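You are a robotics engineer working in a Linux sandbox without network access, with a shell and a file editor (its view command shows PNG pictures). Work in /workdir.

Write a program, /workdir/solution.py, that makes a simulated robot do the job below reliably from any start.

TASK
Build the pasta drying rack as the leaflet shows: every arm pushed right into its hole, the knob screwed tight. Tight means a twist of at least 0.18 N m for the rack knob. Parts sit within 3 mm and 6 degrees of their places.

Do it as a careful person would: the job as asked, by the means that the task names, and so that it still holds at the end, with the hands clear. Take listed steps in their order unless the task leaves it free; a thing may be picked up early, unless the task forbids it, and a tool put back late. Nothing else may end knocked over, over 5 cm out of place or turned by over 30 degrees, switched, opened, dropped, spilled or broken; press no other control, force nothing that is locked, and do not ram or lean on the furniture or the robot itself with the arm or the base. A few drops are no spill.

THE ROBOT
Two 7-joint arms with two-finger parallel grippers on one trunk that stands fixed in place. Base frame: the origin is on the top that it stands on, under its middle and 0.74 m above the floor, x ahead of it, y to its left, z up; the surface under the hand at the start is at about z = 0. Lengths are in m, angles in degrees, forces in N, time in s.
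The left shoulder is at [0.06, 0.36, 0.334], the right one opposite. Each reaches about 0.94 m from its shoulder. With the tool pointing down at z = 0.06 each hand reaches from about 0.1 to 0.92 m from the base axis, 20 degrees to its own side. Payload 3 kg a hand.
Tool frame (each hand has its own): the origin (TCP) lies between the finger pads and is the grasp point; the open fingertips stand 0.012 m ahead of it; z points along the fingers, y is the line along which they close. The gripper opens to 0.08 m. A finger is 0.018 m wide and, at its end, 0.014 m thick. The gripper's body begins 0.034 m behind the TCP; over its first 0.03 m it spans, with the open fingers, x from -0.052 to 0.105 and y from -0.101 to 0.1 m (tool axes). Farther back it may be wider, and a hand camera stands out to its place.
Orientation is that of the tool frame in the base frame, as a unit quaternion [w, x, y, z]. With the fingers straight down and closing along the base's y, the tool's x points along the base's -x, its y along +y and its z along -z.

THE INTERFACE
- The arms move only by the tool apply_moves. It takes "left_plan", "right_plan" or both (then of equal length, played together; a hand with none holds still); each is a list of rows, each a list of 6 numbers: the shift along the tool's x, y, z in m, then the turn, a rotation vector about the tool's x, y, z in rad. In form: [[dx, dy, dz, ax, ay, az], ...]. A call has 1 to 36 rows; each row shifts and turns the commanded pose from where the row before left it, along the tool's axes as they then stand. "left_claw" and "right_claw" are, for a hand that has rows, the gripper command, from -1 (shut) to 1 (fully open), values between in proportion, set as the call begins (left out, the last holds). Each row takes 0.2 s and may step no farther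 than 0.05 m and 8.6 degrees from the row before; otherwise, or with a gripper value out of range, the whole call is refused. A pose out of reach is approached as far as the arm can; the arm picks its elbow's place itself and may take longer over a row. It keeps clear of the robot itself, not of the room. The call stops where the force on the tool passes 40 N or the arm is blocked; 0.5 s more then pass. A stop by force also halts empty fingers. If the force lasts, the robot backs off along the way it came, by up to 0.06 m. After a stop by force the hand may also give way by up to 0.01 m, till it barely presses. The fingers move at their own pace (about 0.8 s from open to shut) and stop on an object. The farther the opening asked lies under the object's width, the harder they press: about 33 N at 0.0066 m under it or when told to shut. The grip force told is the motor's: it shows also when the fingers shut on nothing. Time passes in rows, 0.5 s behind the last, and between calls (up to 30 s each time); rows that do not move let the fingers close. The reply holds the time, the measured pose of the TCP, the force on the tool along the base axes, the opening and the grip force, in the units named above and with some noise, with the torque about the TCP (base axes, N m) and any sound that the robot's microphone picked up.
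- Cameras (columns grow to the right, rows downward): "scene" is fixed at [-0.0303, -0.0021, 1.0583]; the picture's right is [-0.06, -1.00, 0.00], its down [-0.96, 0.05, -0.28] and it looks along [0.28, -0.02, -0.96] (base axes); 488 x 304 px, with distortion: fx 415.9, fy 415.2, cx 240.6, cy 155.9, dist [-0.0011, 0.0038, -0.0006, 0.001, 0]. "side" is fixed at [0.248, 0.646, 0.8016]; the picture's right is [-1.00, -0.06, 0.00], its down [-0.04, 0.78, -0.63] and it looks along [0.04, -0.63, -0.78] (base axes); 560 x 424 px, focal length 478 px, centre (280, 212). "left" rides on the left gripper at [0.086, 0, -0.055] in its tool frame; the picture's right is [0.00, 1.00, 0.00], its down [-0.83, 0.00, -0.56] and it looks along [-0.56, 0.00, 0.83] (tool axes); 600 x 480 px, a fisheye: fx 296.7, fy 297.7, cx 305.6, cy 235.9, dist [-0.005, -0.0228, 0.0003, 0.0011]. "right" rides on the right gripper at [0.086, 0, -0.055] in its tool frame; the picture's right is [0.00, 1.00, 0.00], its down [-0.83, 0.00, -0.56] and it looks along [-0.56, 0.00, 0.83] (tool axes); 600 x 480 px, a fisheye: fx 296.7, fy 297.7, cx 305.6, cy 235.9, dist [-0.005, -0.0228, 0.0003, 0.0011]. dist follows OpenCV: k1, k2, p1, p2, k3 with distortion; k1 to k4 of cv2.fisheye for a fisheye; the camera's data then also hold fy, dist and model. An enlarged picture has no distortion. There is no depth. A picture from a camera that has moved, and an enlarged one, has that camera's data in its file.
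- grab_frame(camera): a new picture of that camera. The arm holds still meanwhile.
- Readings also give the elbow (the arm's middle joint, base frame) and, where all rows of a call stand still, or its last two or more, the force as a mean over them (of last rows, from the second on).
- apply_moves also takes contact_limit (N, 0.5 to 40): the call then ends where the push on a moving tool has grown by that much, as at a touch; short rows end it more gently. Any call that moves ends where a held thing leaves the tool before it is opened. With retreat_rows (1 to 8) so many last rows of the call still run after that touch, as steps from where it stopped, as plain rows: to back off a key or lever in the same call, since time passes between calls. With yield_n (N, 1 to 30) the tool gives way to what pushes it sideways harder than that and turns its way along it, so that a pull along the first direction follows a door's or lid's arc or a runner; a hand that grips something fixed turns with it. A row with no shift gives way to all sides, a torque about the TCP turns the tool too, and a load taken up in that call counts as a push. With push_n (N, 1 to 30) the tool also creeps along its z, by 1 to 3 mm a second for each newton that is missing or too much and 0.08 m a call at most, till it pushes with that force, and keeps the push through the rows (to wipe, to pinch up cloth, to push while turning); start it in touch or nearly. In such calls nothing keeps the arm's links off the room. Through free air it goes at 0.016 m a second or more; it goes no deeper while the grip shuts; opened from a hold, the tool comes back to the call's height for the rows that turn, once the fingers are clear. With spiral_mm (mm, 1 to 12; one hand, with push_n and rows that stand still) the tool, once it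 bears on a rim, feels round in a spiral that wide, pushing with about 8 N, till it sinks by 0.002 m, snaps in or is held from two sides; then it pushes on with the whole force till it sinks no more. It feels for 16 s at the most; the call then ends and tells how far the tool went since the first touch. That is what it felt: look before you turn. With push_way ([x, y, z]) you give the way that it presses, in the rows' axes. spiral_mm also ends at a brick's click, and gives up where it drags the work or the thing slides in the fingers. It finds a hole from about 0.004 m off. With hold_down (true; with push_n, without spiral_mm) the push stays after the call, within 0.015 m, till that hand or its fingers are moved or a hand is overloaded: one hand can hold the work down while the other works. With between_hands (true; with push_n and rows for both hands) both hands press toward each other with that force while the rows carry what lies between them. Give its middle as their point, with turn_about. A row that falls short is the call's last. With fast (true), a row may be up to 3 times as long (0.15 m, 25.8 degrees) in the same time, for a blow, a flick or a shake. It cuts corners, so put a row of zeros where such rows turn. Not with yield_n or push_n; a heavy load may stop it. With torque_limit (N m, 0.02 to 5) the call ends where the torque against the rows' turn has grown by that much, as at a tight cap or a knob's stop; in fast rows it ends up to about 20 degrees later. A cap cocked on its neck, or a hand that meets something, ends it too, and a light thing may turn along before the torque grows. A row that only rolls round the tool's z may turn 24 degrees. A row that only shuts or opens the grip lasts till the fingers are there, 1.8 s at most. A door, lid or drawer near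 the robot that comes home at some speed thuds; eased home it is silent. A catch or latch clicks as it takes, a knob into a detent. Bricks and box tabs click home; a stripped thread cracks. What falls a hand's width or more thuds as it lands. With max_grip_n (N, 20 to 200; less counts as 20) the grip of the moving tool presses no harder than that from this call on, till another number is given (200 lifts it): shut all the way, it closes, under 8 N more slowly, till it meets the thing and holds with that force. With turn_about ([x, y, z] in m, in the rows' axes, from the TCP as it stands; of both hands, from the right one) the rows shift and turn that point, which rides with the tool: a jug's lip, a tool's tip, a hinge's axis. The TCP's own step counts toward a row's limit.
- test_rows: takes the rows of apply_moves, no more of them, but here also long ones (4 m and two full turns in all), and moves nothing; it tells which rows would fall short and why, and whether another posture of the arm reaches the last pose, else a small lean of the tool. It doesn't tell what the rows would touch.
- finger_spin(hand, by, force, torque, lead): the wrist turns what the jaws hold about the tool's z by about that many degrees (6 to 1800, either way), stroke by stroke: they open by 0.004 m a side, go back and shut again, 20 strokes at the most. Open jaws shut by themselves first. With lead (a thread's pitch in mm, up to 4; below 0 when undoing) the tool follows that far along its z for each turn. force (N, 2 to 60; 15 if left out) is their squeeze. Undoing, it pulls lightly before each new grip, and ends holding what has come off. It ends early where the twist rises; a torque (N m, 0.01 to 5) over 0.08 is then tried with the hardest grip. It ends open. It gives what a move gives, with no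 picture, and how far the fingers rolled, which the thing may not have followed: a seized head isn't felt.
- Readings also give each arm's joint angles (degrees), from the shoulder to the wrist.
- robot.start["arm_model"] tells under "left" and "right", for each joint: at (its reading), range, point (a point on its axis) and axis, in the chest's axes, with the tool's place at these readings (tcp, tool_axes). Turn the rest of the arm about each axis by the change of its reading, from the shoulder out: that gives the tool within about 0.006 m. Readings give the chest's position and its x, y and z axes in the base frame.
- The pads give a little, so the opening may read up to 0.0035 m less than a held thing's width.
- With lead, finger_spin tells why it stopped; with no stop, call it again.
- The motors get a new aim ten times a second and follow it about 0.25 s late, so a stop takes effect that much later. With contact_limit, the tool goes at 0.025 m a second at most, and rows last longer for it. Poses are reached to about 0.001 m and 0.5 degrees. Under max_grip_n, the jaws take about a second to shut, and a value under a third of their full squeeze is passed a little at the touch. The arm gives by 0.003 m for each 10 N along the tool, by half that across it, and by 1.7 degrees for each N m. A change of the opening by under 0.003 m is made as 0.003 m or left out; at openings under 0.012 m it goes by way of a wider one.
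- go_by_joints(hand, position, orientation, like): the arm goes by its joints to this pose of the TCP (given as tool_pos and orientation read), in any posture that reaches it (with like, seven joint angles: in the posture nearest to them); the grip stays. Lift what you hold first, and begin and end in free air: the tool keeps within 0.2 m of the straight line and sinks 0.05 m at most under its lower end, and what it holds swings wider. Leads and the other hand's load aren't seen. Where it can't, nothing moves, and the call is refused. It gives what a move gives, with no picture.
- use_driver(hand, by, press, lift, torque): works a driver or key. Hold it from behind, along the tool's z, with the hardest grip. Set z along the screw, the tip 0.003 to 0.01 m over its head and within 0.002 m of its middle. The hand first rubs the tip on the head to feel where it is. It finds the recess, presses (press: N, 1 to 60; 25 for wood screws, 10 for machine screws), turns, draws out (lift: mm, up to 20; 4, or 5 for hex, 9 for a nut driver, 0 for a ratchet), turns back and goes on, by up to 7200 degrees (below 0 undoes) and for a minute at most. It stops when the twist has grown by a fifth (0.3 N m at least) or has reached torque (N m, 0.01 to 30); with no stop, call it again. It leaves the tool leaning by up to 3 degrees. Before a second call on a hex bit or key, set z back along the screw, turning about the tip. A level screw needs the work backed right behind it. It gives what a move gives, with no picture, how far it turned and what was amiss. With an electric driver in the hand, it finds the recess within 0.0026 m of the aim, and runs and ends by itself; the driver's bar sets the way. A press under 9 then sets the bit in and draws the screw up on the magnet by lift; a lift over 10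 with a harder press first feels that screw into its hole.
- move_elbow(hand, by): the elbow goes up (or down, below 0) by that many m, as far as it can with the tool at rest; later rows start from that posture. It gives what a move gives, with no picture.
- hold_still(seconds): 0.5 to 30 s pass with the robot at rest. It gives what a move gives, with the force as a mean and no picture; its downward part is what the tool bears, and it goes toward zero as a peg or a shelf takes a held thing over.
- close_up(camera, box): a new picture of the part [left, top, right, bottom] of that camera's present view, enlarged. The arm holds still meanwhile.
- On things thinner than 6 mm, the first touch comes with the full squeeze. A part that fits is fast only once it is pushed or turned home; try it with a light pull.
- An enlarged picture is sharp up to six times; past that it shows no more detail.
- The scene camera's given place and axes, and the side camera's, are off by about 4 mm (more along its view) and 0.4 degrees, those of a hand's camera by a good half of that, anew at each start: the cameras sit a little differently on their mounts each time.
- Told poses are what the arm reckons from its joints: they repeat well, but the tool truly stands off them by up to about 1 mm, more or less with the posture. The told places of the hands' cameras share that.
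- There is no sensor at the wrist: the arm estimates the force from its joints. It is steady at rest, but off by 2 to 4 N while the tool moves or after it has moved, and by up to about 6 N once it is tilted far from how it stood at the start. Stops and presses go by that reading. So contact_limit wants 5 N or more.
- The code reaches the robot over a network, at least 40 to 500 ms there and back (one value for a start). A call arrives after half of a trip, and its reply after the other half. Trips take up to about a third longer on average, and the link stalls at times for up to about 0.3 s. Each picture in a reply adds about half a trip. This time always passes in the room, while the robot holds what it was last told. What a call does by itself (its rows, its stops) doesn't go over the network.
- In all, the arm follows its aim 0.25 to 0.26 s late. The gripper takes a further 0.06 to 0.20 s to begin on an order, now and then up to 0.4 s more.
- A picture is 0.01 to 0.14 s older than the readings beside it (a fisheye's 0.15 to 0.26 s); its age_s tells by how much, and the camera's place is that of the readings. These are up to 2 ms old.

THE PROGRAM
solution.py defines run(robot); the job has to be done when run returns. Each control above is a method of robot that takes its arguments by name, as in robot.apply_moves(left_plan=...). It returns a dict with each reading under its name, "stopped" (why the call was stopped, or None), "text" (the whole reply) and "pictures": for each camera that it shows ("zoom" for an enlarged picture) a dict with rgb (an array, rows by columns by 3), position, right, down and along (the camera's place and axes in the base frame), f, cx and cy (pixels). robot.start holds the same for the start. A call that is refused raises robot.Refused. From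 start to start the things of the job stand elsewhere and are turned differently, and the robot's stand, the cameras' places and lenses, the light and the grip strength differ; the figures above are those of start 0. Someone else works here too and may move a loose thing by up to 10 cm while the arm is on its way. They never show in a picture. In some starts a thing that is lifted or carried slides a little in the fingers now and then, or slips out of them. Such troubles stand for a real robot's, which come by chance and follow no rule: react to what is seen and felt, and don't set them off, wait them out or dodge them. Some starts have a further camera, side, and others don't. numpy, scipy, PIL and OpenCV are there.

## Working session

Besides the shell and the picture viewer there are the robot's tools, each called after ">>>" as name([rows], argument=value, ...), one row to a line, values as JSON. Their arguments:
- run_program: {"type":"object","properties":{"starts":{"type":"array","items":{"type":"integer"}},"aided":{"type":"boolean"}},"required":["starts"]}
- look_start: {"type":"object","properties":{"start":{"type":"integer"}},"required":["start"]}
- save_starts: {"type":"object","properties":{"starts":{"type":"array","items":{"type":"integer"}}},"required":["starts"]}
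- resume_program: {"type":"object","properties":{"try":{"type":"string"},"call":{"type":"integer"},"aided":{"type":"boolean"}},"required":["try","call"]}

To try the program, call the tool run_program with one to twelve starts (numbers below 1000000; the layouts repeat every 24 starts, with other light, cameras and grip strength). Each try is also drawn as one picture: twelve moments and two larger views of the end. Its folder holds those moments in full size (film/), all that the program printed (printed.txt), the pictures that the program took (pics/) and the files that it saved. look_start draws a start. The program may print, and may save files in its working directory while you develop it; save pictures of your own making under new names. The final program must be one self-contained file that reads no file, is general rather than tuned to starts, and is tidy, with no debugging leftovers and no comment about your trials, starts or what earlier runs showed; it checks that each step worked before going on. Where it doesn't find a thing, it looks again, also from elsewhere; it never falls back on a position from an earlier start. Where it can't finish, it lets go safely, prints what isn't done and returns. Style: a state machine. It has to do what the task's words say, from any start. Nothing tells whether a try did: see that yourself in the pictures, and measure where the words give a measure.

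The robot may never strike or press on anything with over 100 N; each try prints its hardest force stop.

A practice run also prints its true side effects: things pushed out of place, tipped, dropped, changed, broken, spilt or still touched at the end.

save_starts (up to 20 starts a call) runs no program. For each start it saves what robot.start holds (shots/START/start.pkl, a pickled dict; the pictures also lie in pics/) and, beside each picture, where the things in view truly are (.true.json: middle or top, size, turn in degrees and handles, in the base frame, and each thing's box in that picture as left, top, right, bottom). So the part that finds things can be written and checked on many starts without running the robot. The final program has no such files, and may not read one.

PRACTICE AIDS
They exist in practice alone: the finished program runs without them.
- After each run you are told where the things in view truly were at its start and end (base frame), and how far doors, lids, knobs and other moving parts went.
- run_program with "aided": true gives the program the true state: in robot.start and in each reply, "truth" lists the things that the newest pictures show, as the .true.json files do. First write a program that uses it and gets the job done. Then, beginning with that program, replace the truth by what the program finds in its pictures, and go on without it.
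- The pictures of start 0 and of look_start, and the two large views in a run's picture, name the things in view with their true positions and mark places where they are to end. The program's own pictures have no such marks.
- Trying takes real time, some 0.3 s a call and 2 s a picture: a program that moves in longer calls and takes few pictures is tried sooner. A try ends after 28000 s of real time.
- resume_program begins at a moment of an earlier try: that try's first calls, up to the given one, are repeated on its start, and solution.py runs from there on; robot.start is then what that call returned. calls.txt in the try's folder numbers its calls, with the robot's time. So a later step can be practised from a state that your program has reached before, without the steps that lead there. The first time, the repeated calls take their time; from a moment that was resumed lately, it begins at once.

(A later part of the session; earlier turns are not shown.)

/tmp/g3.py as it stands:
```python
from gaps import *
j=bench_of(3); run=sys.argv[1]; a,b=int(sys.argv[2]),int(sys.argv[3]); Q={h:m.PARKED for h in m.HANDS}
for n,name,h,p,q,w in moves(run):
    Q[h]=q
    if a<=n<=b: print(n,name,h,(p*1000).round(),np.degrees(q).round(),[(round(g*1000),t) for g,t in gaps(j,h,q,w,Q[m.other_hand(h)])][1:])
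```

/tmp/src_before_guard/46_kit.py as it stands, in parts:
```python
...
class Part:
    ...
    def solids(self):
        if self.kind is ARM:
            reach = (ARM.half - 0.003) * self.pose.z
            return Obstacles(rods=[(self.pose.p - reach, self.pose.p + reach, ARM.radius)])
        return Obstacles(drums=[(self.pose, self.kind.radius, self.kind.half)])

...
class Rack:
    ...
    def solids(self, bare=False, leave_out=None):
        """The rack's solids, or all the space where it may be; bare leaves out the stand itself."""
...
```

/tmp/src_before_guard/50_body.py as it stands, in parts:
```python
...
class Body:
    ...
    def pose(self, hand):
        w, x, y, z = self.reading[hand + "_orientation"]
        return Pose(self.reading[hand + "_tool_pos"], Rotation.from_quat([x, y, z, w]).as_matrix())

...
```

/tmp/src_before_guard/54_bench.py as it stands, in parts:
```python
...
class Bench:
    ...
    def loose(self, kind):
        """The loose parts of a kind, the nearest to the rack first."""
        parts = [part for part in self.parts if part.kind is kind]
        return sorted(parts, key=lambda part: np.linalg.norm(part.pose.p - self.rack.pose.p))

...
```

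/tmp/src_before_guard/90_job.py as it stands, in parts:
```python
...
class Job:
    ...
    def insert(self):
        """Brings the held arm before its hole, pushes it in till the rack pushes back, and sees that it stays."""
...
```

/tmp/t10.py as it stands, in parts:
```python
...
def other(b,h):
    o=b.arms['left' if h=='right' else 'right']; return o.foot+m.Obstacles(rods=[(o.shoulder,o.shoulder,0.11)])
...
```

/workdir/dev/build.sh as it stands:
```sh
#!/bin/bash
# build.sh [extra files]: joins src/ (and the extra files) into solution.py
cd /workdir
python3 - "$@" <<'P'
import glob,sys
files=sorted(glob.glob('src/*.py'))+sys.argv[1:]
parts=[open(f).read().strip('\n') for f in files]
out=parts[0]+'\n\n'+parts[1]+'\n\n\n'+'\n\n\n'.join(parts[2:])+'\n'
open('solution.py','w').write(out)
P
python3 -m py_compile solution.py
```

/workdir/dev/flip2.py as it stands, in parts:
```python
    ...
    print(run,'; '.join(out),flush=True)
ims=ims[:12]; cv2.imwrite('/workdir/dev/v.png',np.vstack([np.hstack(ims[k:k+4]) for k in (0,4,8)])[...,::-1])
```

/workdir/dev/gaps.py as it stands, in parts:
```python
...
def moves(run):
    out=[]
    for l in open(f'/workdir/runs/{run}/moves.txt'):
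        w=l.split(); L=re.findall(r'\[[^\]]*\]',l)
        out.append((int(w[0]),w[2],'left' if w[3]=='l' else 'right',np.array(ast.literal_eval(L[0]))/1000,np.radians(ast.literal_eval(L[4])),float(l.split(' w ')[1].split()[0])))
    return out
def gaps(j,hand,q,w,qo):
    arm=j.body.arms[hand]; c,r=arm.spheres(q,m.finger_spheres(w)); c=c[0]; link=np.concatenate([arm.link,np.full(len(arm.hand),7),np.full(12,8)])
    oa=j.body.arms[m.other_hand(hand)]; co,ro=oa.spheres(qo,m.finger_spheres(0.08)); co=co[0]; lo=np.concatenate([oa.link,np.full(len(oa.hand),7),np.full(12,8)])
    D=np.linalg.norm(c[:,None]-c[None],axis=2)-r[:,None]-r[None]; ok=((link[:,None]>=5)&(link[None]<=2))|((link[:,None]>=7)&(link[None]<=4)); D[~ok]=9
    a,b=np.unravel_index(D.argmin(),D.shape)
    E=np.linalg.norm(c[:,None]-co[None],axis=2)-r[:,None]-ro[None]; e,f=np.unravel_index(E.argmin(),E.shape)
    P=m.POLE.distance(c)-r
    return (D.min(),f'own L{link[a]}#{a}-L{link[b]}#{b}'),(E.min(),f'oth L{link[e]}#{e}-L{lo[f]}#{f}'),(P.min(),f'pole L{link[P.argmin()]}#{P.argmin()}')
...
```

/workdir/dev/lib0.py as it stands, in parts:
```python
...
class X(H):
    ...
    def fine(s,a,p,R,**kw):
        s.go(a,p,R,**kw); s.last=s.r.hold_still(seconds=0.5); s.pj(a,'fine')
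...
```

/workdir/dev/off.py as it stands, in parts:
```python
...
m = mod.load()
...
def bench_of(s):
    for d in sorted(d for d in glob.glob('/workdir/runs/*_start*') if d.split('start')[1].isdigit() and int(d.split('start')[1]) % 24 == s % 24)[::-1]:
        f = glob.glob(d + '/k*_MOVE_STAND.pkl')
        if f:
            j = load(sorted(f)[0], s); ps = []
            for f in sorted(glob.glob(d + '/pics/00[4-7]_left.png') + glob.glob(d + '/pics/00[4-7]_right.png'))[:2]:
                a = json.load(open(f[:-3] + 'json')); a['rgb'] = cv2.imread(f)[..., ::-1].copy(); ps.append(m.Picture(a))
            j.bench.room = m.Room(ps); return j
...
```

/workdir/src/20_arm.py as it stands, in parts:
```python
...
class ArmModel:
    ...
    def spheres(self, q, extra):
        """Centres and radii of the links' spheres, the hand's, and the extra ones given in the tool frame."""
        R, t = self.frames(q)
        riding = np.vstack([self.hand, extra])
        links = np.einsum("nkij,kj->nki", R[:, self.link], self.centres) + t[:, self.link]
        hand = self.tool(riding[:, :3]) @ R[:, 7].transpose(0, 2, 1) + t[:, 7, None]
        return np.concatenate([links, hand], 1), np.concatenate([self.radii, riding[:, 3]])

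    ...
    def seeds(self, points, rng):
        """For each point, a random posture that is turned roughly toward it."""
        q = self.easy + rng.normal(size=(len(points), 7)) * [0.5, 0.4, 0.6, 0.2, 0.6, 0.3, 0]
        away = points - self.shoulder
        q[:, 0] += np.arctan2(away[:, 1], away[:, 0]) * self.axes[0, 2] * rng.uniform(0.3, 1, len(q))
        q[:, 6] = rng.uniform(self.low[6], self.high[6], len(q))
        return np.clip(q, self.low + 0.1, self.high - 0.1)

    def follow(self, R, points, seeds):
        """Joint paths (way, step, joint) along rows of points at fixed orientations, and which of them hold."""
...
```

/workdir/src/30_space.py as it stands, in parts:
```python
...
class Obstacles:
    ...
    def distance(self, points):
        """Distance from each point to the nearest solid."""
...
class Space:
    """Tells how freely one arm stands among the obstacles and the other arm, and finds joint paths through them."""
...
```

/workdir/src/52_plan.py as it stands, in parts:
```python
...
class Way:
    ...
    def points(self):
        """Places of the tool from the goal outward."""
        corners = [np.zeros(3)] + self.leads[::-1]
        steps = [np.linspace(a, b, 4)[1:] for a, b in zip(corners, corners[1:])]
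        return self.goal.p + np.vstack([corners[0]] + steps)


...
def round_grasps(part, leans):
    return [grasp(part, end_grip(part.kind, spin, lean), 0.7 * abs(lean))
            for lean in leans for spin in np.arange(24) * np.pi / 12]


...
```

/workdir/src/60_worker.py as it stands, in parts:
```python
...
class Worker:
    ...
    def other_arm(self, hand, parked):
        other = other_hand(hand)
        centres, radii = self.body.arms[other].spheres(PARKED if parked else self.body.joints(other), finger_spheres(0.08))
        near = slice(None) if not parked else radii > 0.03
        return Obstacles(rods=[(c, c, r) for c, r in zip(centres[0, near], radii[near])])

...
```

```bash
cd /workdir; ./py /tmp/g3.py 041_start51 68 126 | cut -c1-170
```

```text
68 go_by right [ 325. -276.  390.] [  4. -40.  -2. 146.  20.  93.  46.] [(430, 'oth L3#15-L3#14'), (208, 'pole L0#1')]
69 apply right [ 325. -276.  390.] [  4. -40.  -2. 146.  20.  93.  46.] [(430, 'oth L3#15-L3#14'), (208, 'pole L0#1')]
71 go_by right [ 229. -188.  409.] [ 12. -35.  39. 136.  -7. 114.  54.] [(229, 'oth L5#20-L5#22'), (132, 'pole L5#22')]
72 go_by right [282. 150. 339.] [32. 16. 34. 98.  5. 88. 62.] [(115, 'oth L5#20-L7#27'), (208, 'pole L0#1')]
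73 go_by right [237. 391.  87.] [52. 67. 30. 59. 14. 62. 72.] [(68, 'oth L7#46-L0#5'), (172, 'pole L3#15')]
74 apply right [237. 391.  87.] [52. 67. 30. 60. 15. 62. 72.] [(69, 'oth L7#46-L0#5'), (173, 'pole L3#15')]
76 apply right [212. 398.  56.] [55. 69. 29. 61. 14. 57. 72.] [(43, 'oth L7#46-L0#4'), (157, 'pole L3#15')]
77 apply right [200. 401.  41.] [56. 71. 29. 60. 14. 56. 72.] [(34, 'oth L7#46-L0#4'), (149, 'pole L3#15')]
78 apply right [200. 401.  41.] [56. 71. 29. 60. 14. 56. 72.] [(34, 'oth L7#46-L0#4'), (149, 'pole L3#15')]
79 apply right [236. 390.  84.] [52. 66. 29. 62. 14. 60. 71.] [(64, 'oth L5#20-L1#7'), (172, 'pole L3#15')]
80 go_by right [350. 366. 237.] [44. 55. 29. 59. 16. 69. 72.] [(131, 'oth L5#20-L7#26'), (208, 'pole L0#1')]
81 go_by right [445.  37. 285.] [ 22.  14.  21. 107.   8.  77.  84.] [(283, 'oth L5#20-L7#26'), (208, 'pole L0#1')]
82 go_by right [ 308. -318.  259.] [ -2. -27.  16. 154.  -1.  84.  98.] [(411, 'oth L3#15-L3#14'), (208, 'pole L0#1')]
83 go_by right [ 194. -414.  497.] [-21. -72.  -0. 144.  -0. 110. -22.] [(298, 'oth L3#15-L3#14'), (144, 'pole L3#15')]
84 go_by left [228. 370. 370.] [ 25. -59.  -7. 158. -17. 108. -23.] [(452, 'oth L1#7-L3#15'), (208, 'pole L0#1')]
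85 apply left [228. 370. 370.] [ 25. -59.  -7. 157. -17. 108. -24.] [(452, 'oth L1#7-L3#15'), (208, 'pole L0#1')]
87 go_by left [269. 372. 226.] [ 10. -29. -18. 162.  -2.  82. -15.] [(454, 'oth L1#7-L3#15'), (208, 'pole L0#1')]
88 go_by left [223. 445.  82.] [ -3.   1. -33. 166.  14.  56.  -6.] [(459, 'oth L1#7-L3#15'), (208, 'pole L0#1')]
89 apply left [223. 444.  82.] [ -3.   1. -33. 166.  14.  56.  -6.] [(459, 'oth L1#7-L3#15'), (208, 'pole L0#1')]
91 apply left [204. 422.  54.] [ -2.   6. -30. 170.  23.  48. -14.] [(458, 'oth L1#7-L3#15'), (208, 'pole L0#1')]
92 apply left [196. 411.  37.] [ -1.  10. -27. 171.  30.  44. -18.] [(458, 'oth L1#7-L3#15'), (208, 'pole L0#1')]
93 apply left [196. 411.  37.] [ -1.  10. -27. 171.  30.  44. -18.] [(458, 'oth L1#7-L3#15'), (208, 'pole L0#1')]
94 apply left [221. 444.  83.] [ -3.  -1. -34. 167.  14.  54.  -7.] [(459, 'oth L1#7-L3#15'), (208, 'pole L0#1')]
95 go_by left [228. 440. 371.] [-25. -51.  -6. 153.   4. 104.  18.] [(346, 'oth L3#14-L3#15'), (160, 'pole L3#14')]
96 apply left [228. 438. 369.] [-25. -50.  -6. 154.   4. 104.  18.] [(347, 'oth L3#14-L3#15'), (161, 'pole L3#14')]
98 go_by left [238. 431.  78.] [-17.   5.  -7. 162.   5.  58.   1.] [(464, 'oth L1#7-L1#9'), (208, 'pole L0#1')]
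99 apply left [238. 431.  80.] [-17.   5.  -7. 162.   5.  59.   1.] [(464, 'oth L1#7-L1#9'), (208, 'pole L0#1')]
101 apply left [209. 417.  54.] [-18.   4.  -7. 170.  10.  45.  -8.] [(464, 'oth L1#7-L1#9'), (208, 'pole L0#1')]
102 apply left [195. 408.  34.] [-18.   9.  -6. 172.  14.  39. -11.] [(464, 'oth L1#7-L1#9'), (208, 'pole L0#1')]
103 apply left [195. 408.  34.] [-18.   9.  -6. 172.  14.  39. -11.] [(464, 'oth L1#7-L1#9'), (208, 'pole L0#1')]
104 apply left [237. 429.  81.] [-18.  -0.  -8. 166.   8.  53.  -6.] [(464, 'oth L1#7-L1#9'), (208, 'pole L0#1')]
105 go_by left [242. 404. 370.] [-10. -49.   2. 153.  -4. 105. -10.] [(374, 'oth L3#14-L3#15'), (191, 'pole L3#14')]
106 apply left [242. 404. 370.] [-10. -49.   1. 153.  -4. 105. -10.] [(374, 'oth L3#14-L3#15'), (191, 'pole L3#14')]
108 go_by left [238. 431.  78.] [-17.   5.  -7. 162.   6.  59.  -0.] [(464, 'oth L1#7-L1#9'), (208, 'pole L0#1')]
109 apply left [238. 431.  78.] [-17.   5.  -7. 162.   6.  59.  -0.] [(464, 'oth L1#7-L1#9'), (208, 'pole L0#1')]
111 apply left [208. 418.  55.] [-18.   4.  -7. 171.  10.  46.  -9.] [(464, 'oth L1#7-L1#9'), (208, 'pole L0#1')]
112 apply left [195. 407.  35.] [-18.   8.  -6. 172.  14.  40. -11.] [(464, 'oth L1#7-L1#9'), (208, 'pole L0#1')]
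113 apply left [195. 407.  35.] [-18.   8.  -6. 172.  14.  40. -11.] [(464, 'oth L1#7-L1#9'), (208, 'pole L0#1')]
114 apply left [236. 430.  80.] [-18.   0.  -8. 166.   8.  53.  -6.] [(464, 'oth L1#7-L1#9'), (208, 'pole L0#1')]
115 go_by left [274. 376. 231.] [  7. -30. -10. 162.  -6.  82. -12.] [(454, 'oth L1#7-L3#15'), (208, 'pole L0#1')]
116 go_by left [228. 368. 370.] [ 34. -60. -13. 157. -20. 110. -17.] [(453, 'oth L1#7-L3#15'), (208, 'pole L0#1')]
117 apply left [228. 368. 370.] [ 34. -60. -13. 157. -19. 110. -18.] [(453, 'oth L1#7-L3#15'), (208, 'pole L0#1')]
119 go_by left [286. 377. 240.] [ 11. -27.  -1. 160. -17.  84.  -8.] [(453, 'oth L3#14-L3#15'), (208, 'pole L0#1')]
120 go_by left [244. 388.  76.] [ -5.   5.   6. 163. -15.  58.   0.] [(460, 'oth L1#7-L3#15'), (208, 'pole L0#1')]
121 apply left [244. 388.  76.] [ -5.   5.   6. 163. -14.  58.   0.] [(460, 'oth L1#7-L3#15'), (208, 'pole L0#1')]
123 apply left [212. 396.  56.] [ -7.   2.   4. 173. -21.  43.   3.] [(461, 'oth L1#7-L3#15'), (208, 'pole L0#1')]
124 apply left [200. 400.  41.] [-36.   6.  27. 174. -30.  40.   8.] [(473, 'oth L1#7-L1#9'), (208, 'pole L0#1')]
125 apply left [200. 400.  41.] [-36.   6.  27. 174. -30.  40.   8.] [(473, 'oth L1#7-L1#9'), (208, 'pole L0#1')]
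126 apply left [242. 387.  80.] [-32.  -2.  33. 170. -13.  50.  -2.] [(469, 'oth L3#14-L5#22'), (208, 'pole L0#1')]
```

```bash
cd /workdir; dev/build.sh; cat > /tmp/a3.py <<'P'
import sys; sys.path.insert(0,'/workdir/dev')
from gaps import *
j=bench_of(3); w,b=j.worker,j.bench
part=b.loose(m.WHITE)[0]; print(part.pose.p, np.degrees(part.tilt)); solids=b.solids(leave_out=part)
for hand in m.HANDS:
  arm=j.body.arms[hand]; sp=m.Space(arm,solids,w.other_arm(hand,True))
  for lean in (-50,-35,-20,0,10,20,30):
    row=[]
    for way in m.round_grasps(part,[np.radians(lean)]):
        pts=way.points(); seeds=arm.seeds(np.repeat(pts[:1],40,0),w.rng)
        paths,ok=arm.follow(np.repeat(way.goal.R[None],40,0),np.repeat(pts[None],40,0),seeds)
        if not ok.any(): row.append('   -   '); continue
        c,r=arm.spheres(paths[ok,0],way.fine[:0]); mv=sp.moving
        outer=(solids.distance(c[:,mv])-(r+sp.margin)[mv]).min(1); oth=(sp.other.distance(c[:,mv])-r[mv]).min(1); a,bb=sp.pairs
        own=(np.linalg.norm(c[:,a]-c[:,bb],axis=2)-r[a]-r[bb]).min(1); rob=np.minimum(oth,own)
        k=np.argmax(np.minimum(outer+0.03,rob)); row.append(f'{outer[k]*1e3:3.0f}/{rob[k]*1e3:<3.0f}')
    print(hand[0],f'{lean:3}',' '.join(row))
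P
./py /tmp/a3.py
```

```text
[0.19246639 0.40545133 0.02065324] 10.435278432244957
l -50  11/29   17/29   23/29   21/29   19/30   16/21   13/-2   10/-24    -       -       -       -       -       -       -       -       -       -       -       -       -      1/8    22/30   12/30 
l -35    -       -       -       -       -       -       -       -       -       -       -       -       -       -       -       -       -       -       -       -       -       -       -       -   
l -20    -       -       -       -       -       -       -       -       -       -       -       -       -       -       -       -       -       -       -       -       -       -       -       -   
l   0    -       -       -       -       -       -       -       -       -       -       -       -       -       -       -       -       -       -       -       -       -       -       -       -   
l  10    -       -       -       -       -       -       -       -       -       -       -       -       -       -       -       -       -       -       -       -       -       -       -       -   
l  20    -       -       -       -       -       -       -       -       -       -       -       -       -       -       -       -       -       -       -       -       -       -       -       -   
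l  30    -       -       -       -       -       -       -       -       -       -       -       -       -       -       -       -       -       -       -       -       -       -       -       -   
r -50    -       -       -       -       -       -       -       -       -       -       -       -    -41/-69 -33/-89   3/-88   5/-74   8/-79  10/-71  13/-53   6/-37 -21/-15   9/8    22/30   11/30 
r -35  21/4      -       -       -       -       -       -       -       -       -       -       -    -40/-72 -41/-95  20/-98  21/-72 -25/-66  27/-64  29/-55  21/-39  -8/-21  23/-0   23/19    5/11 
r -20  31/-18    -       -       -       -       -       -       -       -       -       -    -22/-76 -40/-70 -41/-91  30/-100  30/-84  35/-62  -6/-46  41/-54  36/-45  35/-32  38/-33  44/-7   38/-9 
r   0  31/-38  34/-51  34/-49  38/-41  46/-47  45/-41  45/-43  43/-46  43/-45  48/-41  52/-43  52/-42  41/-45  34/-40  28/-38  38/-43  32/-38  45/-41  45/-41  45/-46  47/-45 -35/-97  18/-73  54/-48
r  10  36/-53  36/-57  32/-59  34/-56  41/-48  31/-38  35/-46  25/-48  27/-38  32/-22  27/-11  30/-19  36/-31  27/-36  34/-52    -       -       -       -       -       -       -    -37/-94  37/-71
r  20 -44/-70 -45/-91  20/-100  23/-84  27/-62  13/-46  21/-54   7/-45  10/-32  15/-13  28/0     5/2    27/-12    -       -       -       -       -       -       -       -       -       -    -26/-75
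r  30 -43/-72 -41/-89   1/-94   4/-75 -43/-58 -43/-57  12/-55 -12/-40  -8/-25  -3/-5   16/13   14/12   15/-1     -       -       -       -       -       -       -       -       -       -       -   
```

```bash
cd /workdir; sed -i 's/for g,t in gaps(j,h,q,w,Q\[m.other_hand(h)\])\]\[1:\]/for g,t in gaps(j,h,q,w,Q[m.other_hand(h)])][:2]/' /tmp/g3.py; ./py /tmp/g3.py 041_start51 88 126 | grep -E '^(91|92|101|102|111|112|123|124) ' | cut -c1-170; cat > /tmp/q4.py <<'P'
import sys; sys.path.insert(0,'/workdir/dev')
from gaps import *
j=bench_of(3); rows=[]
for d in sorted(glob.glob('/workdir/runs/04[01]_start*')):
    run=d.split('/')[-1]; M=moves(run); r=max(M,key=lambda r:r[4][3]); print(run[-7:],r[0],np.degrees(r[4][3]).round(1),round(gaps(j,r[2],r[4],r[5],m.PARKED)[0][0]*1e3),end='; ')
P
./py /tmp/q4.py; ./py dev/gaps.py $(cd runs; ls -d 041_start*) 2>&1 | cut -c1-250
```

```text
91 apply left [204. 422.  54.] [ -2.   6. -30. 170.  23.  48. -14.] [(44, 'own L7#46-L0#4'), (458, 'oth L1#7-L3#15')]
92 apply left [196. 411.  37.] [ -1.  10. -27. 171.  30.  44. -18.] [(33, 'own L7#46-L0#4'), (458, 'oth L1#7-L3#15')]
101 apply left [209. 417.  54.] [-18.   4.  -7. 170.  10.  45.  -8.] [(46, 'own L7#46-L0#4'), (464, 'oth L1#7-L1#9')]
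102 apply left [195. 408.  34.] [-18.   9.  -6. 172.  14.  39. -11.] [(31, 'own L7#46-L0#3'), (464, 'oth L1#7-L1#9')]
111 apply left [208. 418.  55.] [-18.   4.  -7. 171.  10.  46.  -9.] [(45, 'own L7#46-L0#4'), (464, 'oth L1#7-L1#9')]
112 apply left [195. 407.  35.] [-18.   8.  -6. 172.  14.  40. -11.] [(30, 'own L7#46-L0#4'), (464, 'oth L1#7-L1#9')]
123 apply left [212. 396.  56.] [ -7.   2.   4. 173. -21.  43.   3.] [(42, 'own L7#46-L0#4'), (461, 'oth L1#7-L3#15')]
124 apply left [200. 400.  41.] [-36.   6.  27. 174. -30.  40.   8.] [(22, 'own L5#21-L1#7'), (473, 'oth L1#7-L1#9')]
start24 445 169.7 73; start26 459 172.9 62; start27 141 173.6 26; start28 336 168.1 77; start29 394 170.9 69; start30 394 168.6 76; start31 107 172.5 64; start32 677 171.7 54; start33 93 168.7 63; start34 564 168.7 76; start35 276 168.7 76; start36 495 168.3 77; start37 156 170.1 72; start38 242 172.2 65; start39 705 171.6 24; start40 131 171.8 66; start41 307 170.3 47; start42 406 169.1 62; start43 74 168.8 64; start44 545 170.6 59; start45 391 171.2 44; start46 466 172.1 59; start47 179 170.6 70; start51 124 173.8 22; 041_start37 STALL 99 left [ 0.2756 -0.209   0.0306] [ 71.  38.  -1. 113.   2.  28.  -8.] [(211, 'own L5#18-L2#11'), (74, 'oth L5#20-L1#9'), (133, 'pole L3#14')]
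   least [(632, 50, 'own L5#22-L1#7')]   least [(533, 29, 'oth L6#25-L1#7')]   least [(78, 15, 'pole L4#16')]
   least [(41, 45, 'own L7#46-L1#9')]   least [(86, 2, 'oth L6#25-L7#39')]   least [(293, 27, 'pole L4#16')]
   least [(705, 24, 'own L7#46-L1#7')]   least [(512, 31, 'oth L7#42-L7#38')]   least [(138, 27, 'pole L7#45')]
   least [(465, 44, 'own L5#22-L1#7')]   least [(86, 4, 'oth L7#42-L8#57')]   least [(522, 23, 'pole L7#40')]
   least [(434, 46, 'own L7#46-L1#7')]   least [(188, 32, 'oth L5#22-L1#7')]   least [(528, 35, 'pole L3#15')]
   least [(55, 43, 'own L8#54-L1#7')]   least [(424, 30, 'oth L5#20-L1#9')]   least [(246, 7, 'pole L7#46')]
   least [(179, 50, 'own L5#22-L1#9')]   least [(262, 8, 'oth L5#20-L1#7')]   least [(483, 22, 'pole L5#19')]
   least [(613, 54, 'own L5#22-L1#9')]   least [(71, 24, 'oth L5#20-L1#9')]   least [(131, 20, 'pole L7#44')]
   least [(388, 40, 'own L7#46-L1#9')]   least [(266, 31, 'oth L5#20-L1#7')]   least [(110, 20, 'pole L7#44')]
   least [(55, 58, 'own L8#54-L1#7')]   least [(299, 27, 'oth L5#21-L1#7')]   least [(468, 12, 'pole L7#44')]
   least [(54, 44, 'own L8#54-L1#7')]   least [(66, 71, 'oth L6#25-L5#22')]   least [(105, 31, 'pole L7#26')]
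041_start51 STALL 78 right [0.2004 0.4012 0.0412] [56. 71. 29. 60. 14. 56. 72.] [(237, 'own L7#41-L4#17'), (34, 'oth L7#46-L0#4'), (149, 'pole L3#15')]
041_start51 STALL 93 left [0.196  0.411  0.0371] [ -1.  10. -27. 171.  30.  44. -18.] [(33, 'own L7#46-L0#4'), (458, 'oth L1#7-L3#15'), (208, 'pole L0#1')]
041_start51 STALL 103 left [0.1951 0.4076 0.0339] [-18.   9.  -6. 172.  14.  39. -11.] [(31, 'own L7#46-L0#3'), (464, 'oth L1#7-L1#9'), (208, 'pole L0#1')]
041_start51 STALL 113 left [0.195 0.407 0.035] [-18.   8.  -6. 172.  14.  40. -11.] [(30, 'own L7#46-L0#4'), (464, 'oth L1#7-L1#9'), (208, 'pole L0#1')]
041_start51 STALL 125 left [0.1996 0.4002 0.0407] [-36.   6.  27. 174. -30.  40.   8.] [(22, 'own L5#21-L1#7'), (473, 'oth L1#7-L1#9'), (208, 'pole L0#1')]
   least [(123, 42, 'own L7#46-L0#4')]   least [(76, 43, 'oth L7#46-L0#4')]   least [(43, 88, 'pole L5#20')]
```

```bash
cd /workdir; ./py /tmp/g3.py 041_start38 80 90 | cut -c1-170;  ./py /tmp/g3.py 041_start40 79 90 | cut -c1-170; ./py /tmp/g3.py 041_start43 258 264 | cut -c1-170; grep -E ' c(7[5-9]|8[0-9]|9[0-2]) ' runs/041_start40/log.txt | cut -c7-170
```

```text
80 go_by right [ 350. -166.  728.] [ 43. -34.  -4.  97.  -7.  97.   6.] [(194, 'own L7#46-L4#17'), (372, 'oth L7#38-L5#20')]
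81 go_by right [ 141. -532.  861.] [-18. -50. -34.  90.  44. 109.  -1.] [(165, 'own L7#46-L4#17'), (387, 'oth L3#13-L3#14')]
82 go_by right [ 194. -414.  497.] [-21. -72.  -0. 144.  -0. 110. -22.] [(130, 'own L8#60-L1#9'), (298, 'oth L3#15-L3#14')]
83 go_by left [390. 344. 449.] [ 16. -42.  -4. 140. -16.  83. -48.] [(153, 'own L5#18-L2#11'), (453, 'oth L1#7-L3#15')]
84 go_by left [434.  61. 323.] [ 54. -13.  -7. 136. -33.  57. -75.] [(161, 'own L5#19-L2#11'), (288, 'oth L6#25-L7#38')]
85 go_by left [ 246. -270.  337.] [ 64.  19.  11.  92.  -4.  69. -95.] [(224, 'own L7#41-L4#17'), (3, 'oth L6#25-L7#39')]
86 apply left [ 245. -270.  338.] [ 64.  19.  11.  92.  -4.  69. -95.] [(224, 'own L7#41-L4#17'), (2, 'oth L6#25-L7#39')]
89 apply left [ 246. -270.  297.] [ 64.  21.  11.  96.  -4.  64. -94.] [(228, 'own L7#41-L4#17'), (3, 'oth L6#25-L7#38')]
90 apply left [ 246. -270.  261.] [ 66.  23.   8.  98.  -4.  59. -95.] [(232, 'own L7#41-L4#17'), (13, 'oth L6#25-L7#38')]
79 apply left [270. 321. 390.] [ -6. -32.  10. 140.   6. 116.   1.] [(133, 'own L8#54-L1#7'), (405, 'oth L3#14-L3#15')]
81 go_by left [456.  51. 307.] [ 15.   5.  23. 114.  -1.  79. -99.] [(209, 'own L5#18-L2#11'), (317, 'oth L5#20-L7#38')]
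82 go_by left [ 352. -332.  239.] [  31.   42.   42.   89.  -11.   42. -196.] [(247, 'own L5#18-L2#11'), (111, 'oth L7#38-L1#9')]
83 go_by left [ 327. -365.  311.] [  37.   38.   40.   84.  -13.   44. -194.] [(249, 'own L7#50-L4#17'), (65, 'oth L5#20-L7#38')]
84 go_by left [ 309. -378.  350.] [  39.   36.   40.   82.  -15.   45. -191.] [(249, 'own L7#50-L4#17'), (33, 'oth L7#42-L8#57')]
85 apply left [ 293. -389.  386.] [  41.   34.   40.   80.  -17.   45. -190.] [(249, 'own L7#50-L4#17'), (5, 'oth L7#42-L8#57')]
86 apply left [ 292. -390.  388.] [  41.   34.   40.   80.  -17.   45. -190.] [(249, 'own L7#50-L4#17'), (4, 'oth L7#42-L8#57')]
88 go_by left [ 506. -303.  289.] [  38.   39.   25.   79.  -22.   42. -191.] [(248, 'own L7#50-L4#17'), (167, 'oth L5#20-L7#38')]
89 go_by left [ 293. -104.  337.] [  47.   -5.   16.  124.    2.   61. -118.] [(190, 'own L5#18-L2#11'), (153, 'oth L7#38-L1#9')]
90 apply left [ 293. -104.  337.] [  47.   -5.   16.  124.    2.   61. -118.] [(190, 'own L5#18-L2#11'), (153, 'oth L7#38-L1#9')]
259 apply right [249. 330.  65.] [ 46.  58.  38.  82. -40.  54. -40.] [(251, 'own L7#50-L4#17'), (10, 'oth L5#20-L1#7')]
260 apply right [247. 331.  30.] [ 47.  61.  36.  81. -42.  52. -40.] [(251, 'own L7#50-L4#17'), (28, 'oth L5#20-L1#7')]
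261 apply right [247. 331.  30.] [ 47.  61.  36.  81. -42.  52. -40.] [(251, 'own L7#50-L4#17'), (28, 'oth L5#20-L1#7')]
262 apply right [254. 318. 104.] [ 41.  54.  43.  86. -42.  57. -39.] [(250, 'own L5#18-L2#11'), (8, 'oth L5#20-L1#7')]
264 go_by right [481. 230. 214.] [ 30.  41.  36.  86. -44.  60. -43.] [(250, 'own L5#18-L2#11'), (172, 'oth L5#20-L1#7')]
 162.1 c79   at left -0.14 [269.9, 321.0, 390.3] dq 1.0
 172.9 c82 REFUSED go_by_joints it found no way there; nothing moved
 174.4 c83 REFUSED go_by_joints it found no way there; nothing moved
 175.9 c84 REFUSED go_by_joints it found no way there; nothing moved
 179.1 c86   at left 0.83 [292.2, -389.7, 388.2] dq 4.0
 179.1 c87 SEARCH -> CHOOSE spa(0.444,-0.267,18,q1.24) arm(0.381,-0.437,23,q1.38) arm(0.390,0.160,22,q1.35) arm(0.389,0.080,23,q1.37) arm(0.390,0.200,23,q1.32) arm(
 179.1 c87 CHOOSE -> MOVE_STAND 
 199.3 c90   at left 0.94 [293.2, -104.1, 336.7] dq 5.0
 199.3 c92   fit stand q0.84 s1.00 p[293.0, -104.9, -0.0] d[-0.4, -0.5, 0.2] [-0.0, -0.0, -0.0] yaw-0.2 
```

```bash
cd /workdir; grep -E ' c(24[5-9]|25[0-9]|26[0-9]) ' runs/041_start40/log.txt | cut -c7-190; grep -E '^(25[4-9]|260) ' runs/041_start40/moves.txt | cut -c1-200
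```

```text
 498.6 c245   pressed [-1.1, 8.9, 1.6] 0.2
 503.7 c249   fit hub q0.77 s0.90 p[384.5, -142.3, 163.2] d[0.2, -0.1, 0.6] [-0.2, 0.0, 0.3] yaw0.1 
 503.7 c250   fit arm q0.92 s0.84 p[383.8, -130.2, 162.5] d[-0.0, -0.7, 0.1] [0.3, -0.6, -0.0] yaw89.8 
 503.7 c250   arm (0, 1) True 
 503.7 c250 INSERT -> CHOOSE 
 503.7 c250 CHOOSE -> PICK arm [376.5, -358.0, 21.6] right SET_DOWN None score 0.21 q[-38.0, 10.0, 38.0, 147.0, -10.0, 45.0, 5.0]
 517.8 c255   at right 0.21 [433.3, -354.4, 96.0] dq 1.0
 517.8 c256   fit pick q0.87 s1.00 p[372.7, -357.5, 17.3] d[-4.3, 0.8, 3.8] [-0.2, 0.6, 0.0] yaw3.7 
 519.8 c258 STOP apply_moves stopped in row 7 (right hand): the force on the tool passed its limit at 40 N (the readings are from after the
 522.2 c258   feel left 2.2 F [-1.0, -1.8, 1.0] off [-0.6, -0.8, -2.2]
 523.5 c259   shut 0.0109
 525.8 c261   fit grip q0.80 s0.93 p[397.7, -354.9, 89.2] d[0.7, -0.0, -3.2] [-0.1, -1.2, 0.3] yaw-175.5 
 525.8 c261 PICK -> SET_DOWN 
 537.9 c266   at right 0.90 [575.1, -597.8, 87.5] dq 2.0
 539.2 c268 STOP apply_moves stopped in row 7 (right hand): the force on the tool changed by as much as was asked
 541.5 c268   feel left 8.9 F [-1.7, -2.7, 0.0] off [2.3, -0.0, -8.7]
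254 516.2 go_by r 0 [432.4, -354.0, 96.5] [-0.173, -0.031, 0.984, -0.008] F [-0.6, -4.3, -0.6] M [0.44, -0.2, -0.16] w 0.0743 q [-38.6, 10.2, 38.4, 147.3, -10.9, 45.2, 6.0] 
255 517.8 apply r 3 [433.3, -354.4, 96.0] [-0.17, -0.035, 0.985, -0.004] F [-0.4, -3.0, -1.0] M [0.29, -0.07, -0.09] w 0.0277 q [-38.8, 10.3, 38.4, 147.4, -10.6, 44.7, 5.0] 
257 519.8 apply r 2 [416.0, -354.0, 53.3] [-0.172, -0.031, 0.985, -0.004] F [-0.1, -4.8, 0.8] M [0.45, -0.13, -0.13] w 0.0277 q [-36.4, 16.8, 34.0, 149.2, -17.9, 38.2, 10.7] 
258 522.2 apply r 7 [405.4, -356.1, 22.8] [-0.174, -0.031, 0.984, -0.007] F [-1.0, -1.8, 1.0] M [0.11, 0.02, -0.03] w 0.0277 q [-33.3, 21.8, 29.2, 149.4, -24.2, 34.2, 15.0] stopped in row 7 (right han
259 523.5 apply r 1 [405.3, -356.2, 22.8] [-0.175, -0.032, 0.984, -0.007] F [-1.0, -1.9, 1.1] M [0.14, 0.02, -0.04] w 0.0109 q [-33.3, 21.8, 29.2, 149.4, -24.2, 34.2, 15.1] 
260 525.8 apply r 7 [429.9, -353.7, 91.4] [-0.177, -0.032, 0.984, -0.007] F [0.2, -2.7, -3.3] M [0.29, -0.1, -0.03] w 0.0109 q [-37.0, 10.9, 36.7, 147.3, -10.9, 45.0, 5.9] 
```

```bash
cd /workdir; grep -E -- '->|SETBACK|enter|grope|feel|fit (stand|grip)' runs/041_start38/log.txt | grep -v -E 'RECOVER|-> SEARCH' | sed -n '6,62p' | cut -c7-175
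```

```text
 133.4 c79 SEARCH -> CHOOSE arm(0.398,-0.428,22,q1.24) gre(0.122,-0.078,12,q1.34) arm(0.388,-0.060,22,q1.40) spa(0.227,-0.517,19,q1.30) spa(0.276,-0.515,18,q1.30) kno(0.
 133.4 c79 CHOOSE -> MOVE_STAND 
 165.8 c88   fit stand q0.81 s1.00 p[246.1, -269.9, -0.1] d[0.4, -0.2, -0.2] [-0.1, 0.1, 0.0] yaw9.4 
 170.4 c90   feel left -0.5 F [0.0, 0.4, 0.4] off [0.1, 0.1, 0.5]
 183.6 c98   fit stand q0.81 s1.00 p[415.8, -260.4, -0.1] d[-0.3, 0.5, -0.1] [-0.1, 0.1, 0.0] yaw9.4 
 183.6 c98 MOVE_STAND -> CHOOSE 
 183.6 c98 CHOOSE -> PICK green hub [121.6, -77.8, 12.2] left THREAD None score 0.59 q[64.0, 18.0, 11.0, 134.0, 17.0, 44.0, -149.0]
 202.1 c105   feel left 1.0 F [-0.6, 1.2, 3.0] off [-0.4, 0.4, -1.0]
 205.9 c107 SETBACK pick the green hub slipped out
 213.3 c111 SEARCH -> CHOOSE arm(0.398,-0.428,22,q1.24) arm(0.388,-0.060,22,q1.40) spa(0.227,-0.517,19,q1.30) spa(0.276,-0.515,18,q1.30) kno(0.237,-0.629,22,q1.24) arm(0
 213.3 c111 CHOOSE -> PICK green hub [162.7, -76.3, 18.0] left THREAD None score 0.86 q[35.0, 17.0, 44.0, 142.0, -42.0, 36.0, -65.0]
 223.7 c114 PICK -> CHOOSE 
 223.7 c114 CHOOSE -> PICK green hub [159.9, -77.2, 13.7] left THREAD None score 0.93 q[21.0, 18.0, 51.0, 146.0, -33.0, 26.0, -64.0]
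 231.9 c119   feel left -0.3 F [-0.4, 1.3, 0.8] off [0.2, -0.3, 0.3]
 236.1 c122   fit grip q0.91 s1.00 p[159.9, -76.7, 88.7] d[0.1, -0.4, 0.1] [0.2, 0.0, -0.0] yaw0.1 
 236.1 c122   fit grip q0.86 s1.00 p[159.9, -76.7, 88.8] d[0.0, -0.0, 0.0] [0.0, -0.0, -0.3] yaw49.7 
 236.1 c122 PICK -> THREAD 
 244.1 c128   fit stand q0.07 s1.00 p[414.2, -258.5, -0.2] d[-1.9, 1.6, -0.0] [-0.0, 0.0, -0.0] yaw9.4 
 244.1 c128 SETBACK thread the stand is not where it was
 244.1 c130 FIND_STAND -> CHOOSE 
 244.1 c130 CHOOSE -> SET_DOWN 
 258.5 c136   feel left 7.1 F [0.1, 2.8, 0.7] off [-0.3, 0.5, -7.1]
 261.4 c138 SET_DOWN -> CHOOSE 
 261.4 c138 CHOOSE -> CALIBRATE 
 316.1 c174   fit stand q0.79 s1.00 p[342.1, -297.9, -0.0] d[-2.5, -0.9, -0.0] [-0.1, 0.2, 0.0] yaw9.3 
 316.1 c174 CALIBRATE -> CHOOSE {'left': ([-0.2, -2.5, 1.2], [-0.01, 0.03, 0.04]), 'right': ([1.4, -0.7, 1.1], [-0.43, 0.13, 0.02])} yaw 9.3
 316.1 c174 CHOOSE -> INSPECT 
 323.4 c178   fit stand q0.84 s1.00 p[343.0, -297.8, -0.1] d[0.0, -0.3, -0.0] [-0.1, 0.0, 0.0] yaw9.3 
 323.4 c180 INSPECT -> CHOOSE 
 323.4 c180 CHOOSE -> PICK green hub [512.5, 282.7, 13.3] right THREAD None score 0.91 q[56.0, 63.0, -2.0, 54.0, 2.0, 63.0, 64.0]
 340.3 c188   feel left 0.5 F [0.9, 1.0, 0.2] off [0.4, 0.1, -0.5]
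 344.3 c191   fit grip q0.81 s1.00 p[512.4, 280.9, 87.3] d[-0.2, -0.5, 0.2] [0.2, 0.0, -0.0] yaw125.4 
 344.3 c191   fit grip q0.83 s1.00 p[512.4, 280.9, 87.3] d[-0.0, -0.0, 0.0] [0.0, -0.0, 0.0] yaw35.0 
 344.3 c191 PICK -> THREAD 
 355.1 c198   fit stand q0.75 s1.00 p[345.1, -298.2, -0.1] d[1.9, -0.8, -0.0] [-0.1, -0.1, -0.0] yaw9.3 
 355.1 c199   fit grip q0.88 s1.00 p[342.8, -297.9, 348.1] d[0.3, 0.1, 0.7] [-0.2, 0.2, 0.0] yaw9.4 
 355.1 c199   fit grip q0.86 s1.00 p[342.8, -297.9, 348.1] d[0.0, -0.0, -0.0] [-0.0, -0.0, -0.6] yaw4.4 
 361.1 c202   feel left 39.2 F [1.5, 0.1, 0.0] off [-0.4, -0.1, -39.2]
 365.6 c204   grope True [344.5, -297.6, 287.7] [-0.2, 3.8, -1.1]
 367.4 c205   feel left 20.2 F [-2.9, 3.7, -0.2] off [0.5, 0.4, -20.2]
 371.9 c207   grope True [344.0, -297.1, 269.3] [-0.2, 4.6, 0.9]
 373.5 c208   feel left -0.0 F [-0.4, 5.2, 2.1] off [-0.0, 0.0, 0.0]
 378.3 c212 THREAD -> CHOOSE 
 378.3 c212 CHOOSE -> PICK arm [397.2, -469.8, 22.7] right INSERT (0, 3) score 0.29 q[-115.0, 18.0, 86.0, 161.0, -47.0, 26.0, 17.0]
 404.9 c222   feel left 0.4 F [1.2, 0.4, 0.6] off [-0.1, -0.3, -0.4]
 408.4 c225   fit grip q0.84 s0.93 p[397.1, -467.3, 100.3] d[0.2, -0.7, -0.0] [-0.0, 0.4, -0.0] yaw-117.4 
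 408.4 c225 PICK -> INSERT 
 424.0 c235   fit grip q0.82 s0.94 p[359.0, -403.2, 203.8] d[-0.3, 0.8, 0.1] [0.0, -0.3, -0.1] yaw-53.9 
 430.5 c239   enter True F [-0.1, -1.2, -0.1]
 441.0 c248 INSERT -> CHOOSE 
 441.0 c248 CHOOSE -> PICK arm [395.9, -509.9, 22.9] right INSERT (0, 0) score 0.43 q[-24.0, 10.0, 3.0, 144.0, -10.0, 46.0, -191.0]
 452.4 c253   feel left 0.8 F [0.5, 0.0, 0.4] off [-0.3, -0.3, -0.8]
 456.0 c256   fit grip q0.74 s0.95 p[421.3, -508.9, 93.5] d[0.3, -0.0, 0.9] [0.0, -0.3, 0.0] yaw-71.7 
 456.0 c256 PICK -> INSERT 
 464.1 c262   fit grip q0.81 s0.95 p[448.8, -280.8, 204.2] d[-0.7, -0.0, -0.3] [-0.0, -0.0, -0.0] yaw-93.5 
 470.7 c266   enter True F [0.5, 1.2, -0.4]
 481.3 c275 INSERT -> CHOOSE 
```

```bash
cd /workdir; grep -E -- '->|SETBACK|enter|grope' runs/041_start47/log.txt | grep -v -E 'RECOVER|-> SEARCH' | sed -n '1,26p' | cut -c7-200; grep SURVEY runs/041_start38/log.txt; ./py - <<'P'
import cv2,numpy as np
a=[cv2.imread(f'/workdir/runs/041_start{s}/bare.png') for s in (38,47)]
f=[cv2.imread(f'/workdir/shots/{s%24}/pics/000_scene.png') for s in (38,47)]
a=[cv2.resize(np.rot90(x,1)[:, ::-1].copy(),(732,int(732*x.shape[1]/x.shape[0])),interpolation=cv2.INTER_NEAREST) for x in a]
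f=[cv2.resize(x,(732,456)) for x in f]
h=max(x.shape[0] for x in a); a=[np.pad(x,((0,h-x.shape[0]),(0,0),(0,0))) for x in a]
cv2.imwrite('/workdir/dev/v.png',np.vstack([np.hstack(f),np.hstack(a)]))
P
```

```text
   8.3 c6 SURVEY -> FIND_STAND 0.745 -0.780 0.520 [ 0.505 -0.169  0.   ]
   8.3 c11 FIND_STAND -> CHOOSE 
   8.3 c11 CHOOSE -> CALIBRATE 
  55.6 c40 CALIBRATE -> CHOOSE {'left': ([-0.0, -2.0, -3.6], [0.06, 0.07, 0.05]), 'right': ([0.3, 1.0, -2.5], [-0.09, -0.08, -0.07])} yaw -7.7
 128.1 c68 SEARCH -> CHOOSE spa(0.276,-0.301,20,q1.32) arm(0.390,-0.451,15,q1.36) arm(0.391,-0.367,23,q1.35) arm(0.392,-0.327,22,q1.35) arm(0.390,-0.407,24,q1.35) gre(0.208,0.004,20,q1.43) red(0
 128.1 c68 CHOOSE -> MOVE_STAND 
 128.1 c68 MOVE_STAND -> CHOOSE 
 128.1 c68 CHOOSE -> PICK spacer [248.0, -400.5, 17.5] right SET_DOWN None score -0.19 q[1.0, -3.0, -32.0, 166.0, 20.0, 50.0, 12.0]
 154.5 c77 PICK -> SET_DOWN 
 167.9 c84 SET_DOWN -> CHOOSE 
 167.9 c84 CHOOSE -> PICK knob [230.1, -519.9, 23.6] right SET_DOWN None score 0.37 q[-34.0, -8.0, -11.0, 168.0, -2.0, 40.0, 2.0]
 183.4 c92 PICK -> SET_DOWN 
 195.2 c98 SET_DOWN -> CHOOSE 
 195.2 c98 CHOOSE -> PICK green hub [208.0, 3.5, 19.6] left THREAD None score 0.90 q[59.0, 5.0, 12.0, 153.0, -24.0, 30.0, -42.0]
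 215.8 c109 PICK -> THREAD 
 234.4 c121 THREAD -> CHOOSE 
 234.4 c121 CHOOSE -> PICK arm [390.7, -367.3, 23.2] right INSERT (0, 1) score 0.58 q[-4.0, 6.0, 2.0, 150.0, -1.0, 43.0, -180.0]
 262.0 c132 PICK -> INSERT 
 283.6 c144   enter True F [1.8, -2.1, -0.9]
 295.2 c153 INSERT -> CHOOSE 
 295.2 c153 CHOOSE -> PICK arm [390.3, -451.0, 15.2] right INSERT (0, 0) score -1.35 q[80.0, 30.0, -82.0, 158.0, 62.0, 34.0, -57.0]
 315.6 c163 PICK -> INSERT 
 341.1 c177   enter True F [1.2, 0.8, -0.7]
 353.8 c186 INSERT -> CHOOSE 
 353.8 c186 SETBACK choose the next arm can't be reached
 363.2 c190 SEARCH -> CHOOSE spa(0.276,-0.301,20,q1.32) arm(0.390,-0.407,24,q1.35) red(0.120,0.097,12,q1.33) arm(0.389,-0.527,23,q1.26) whi(0.170,0.205,18,q1.07) arm(0.389,0.121,23,q1.36) arm(0.
   15    8.1 c6 SURVEY -> FIND_STAND 0.740 -0.885 0.425 [ 0.52  -0.214  0.   ]
```

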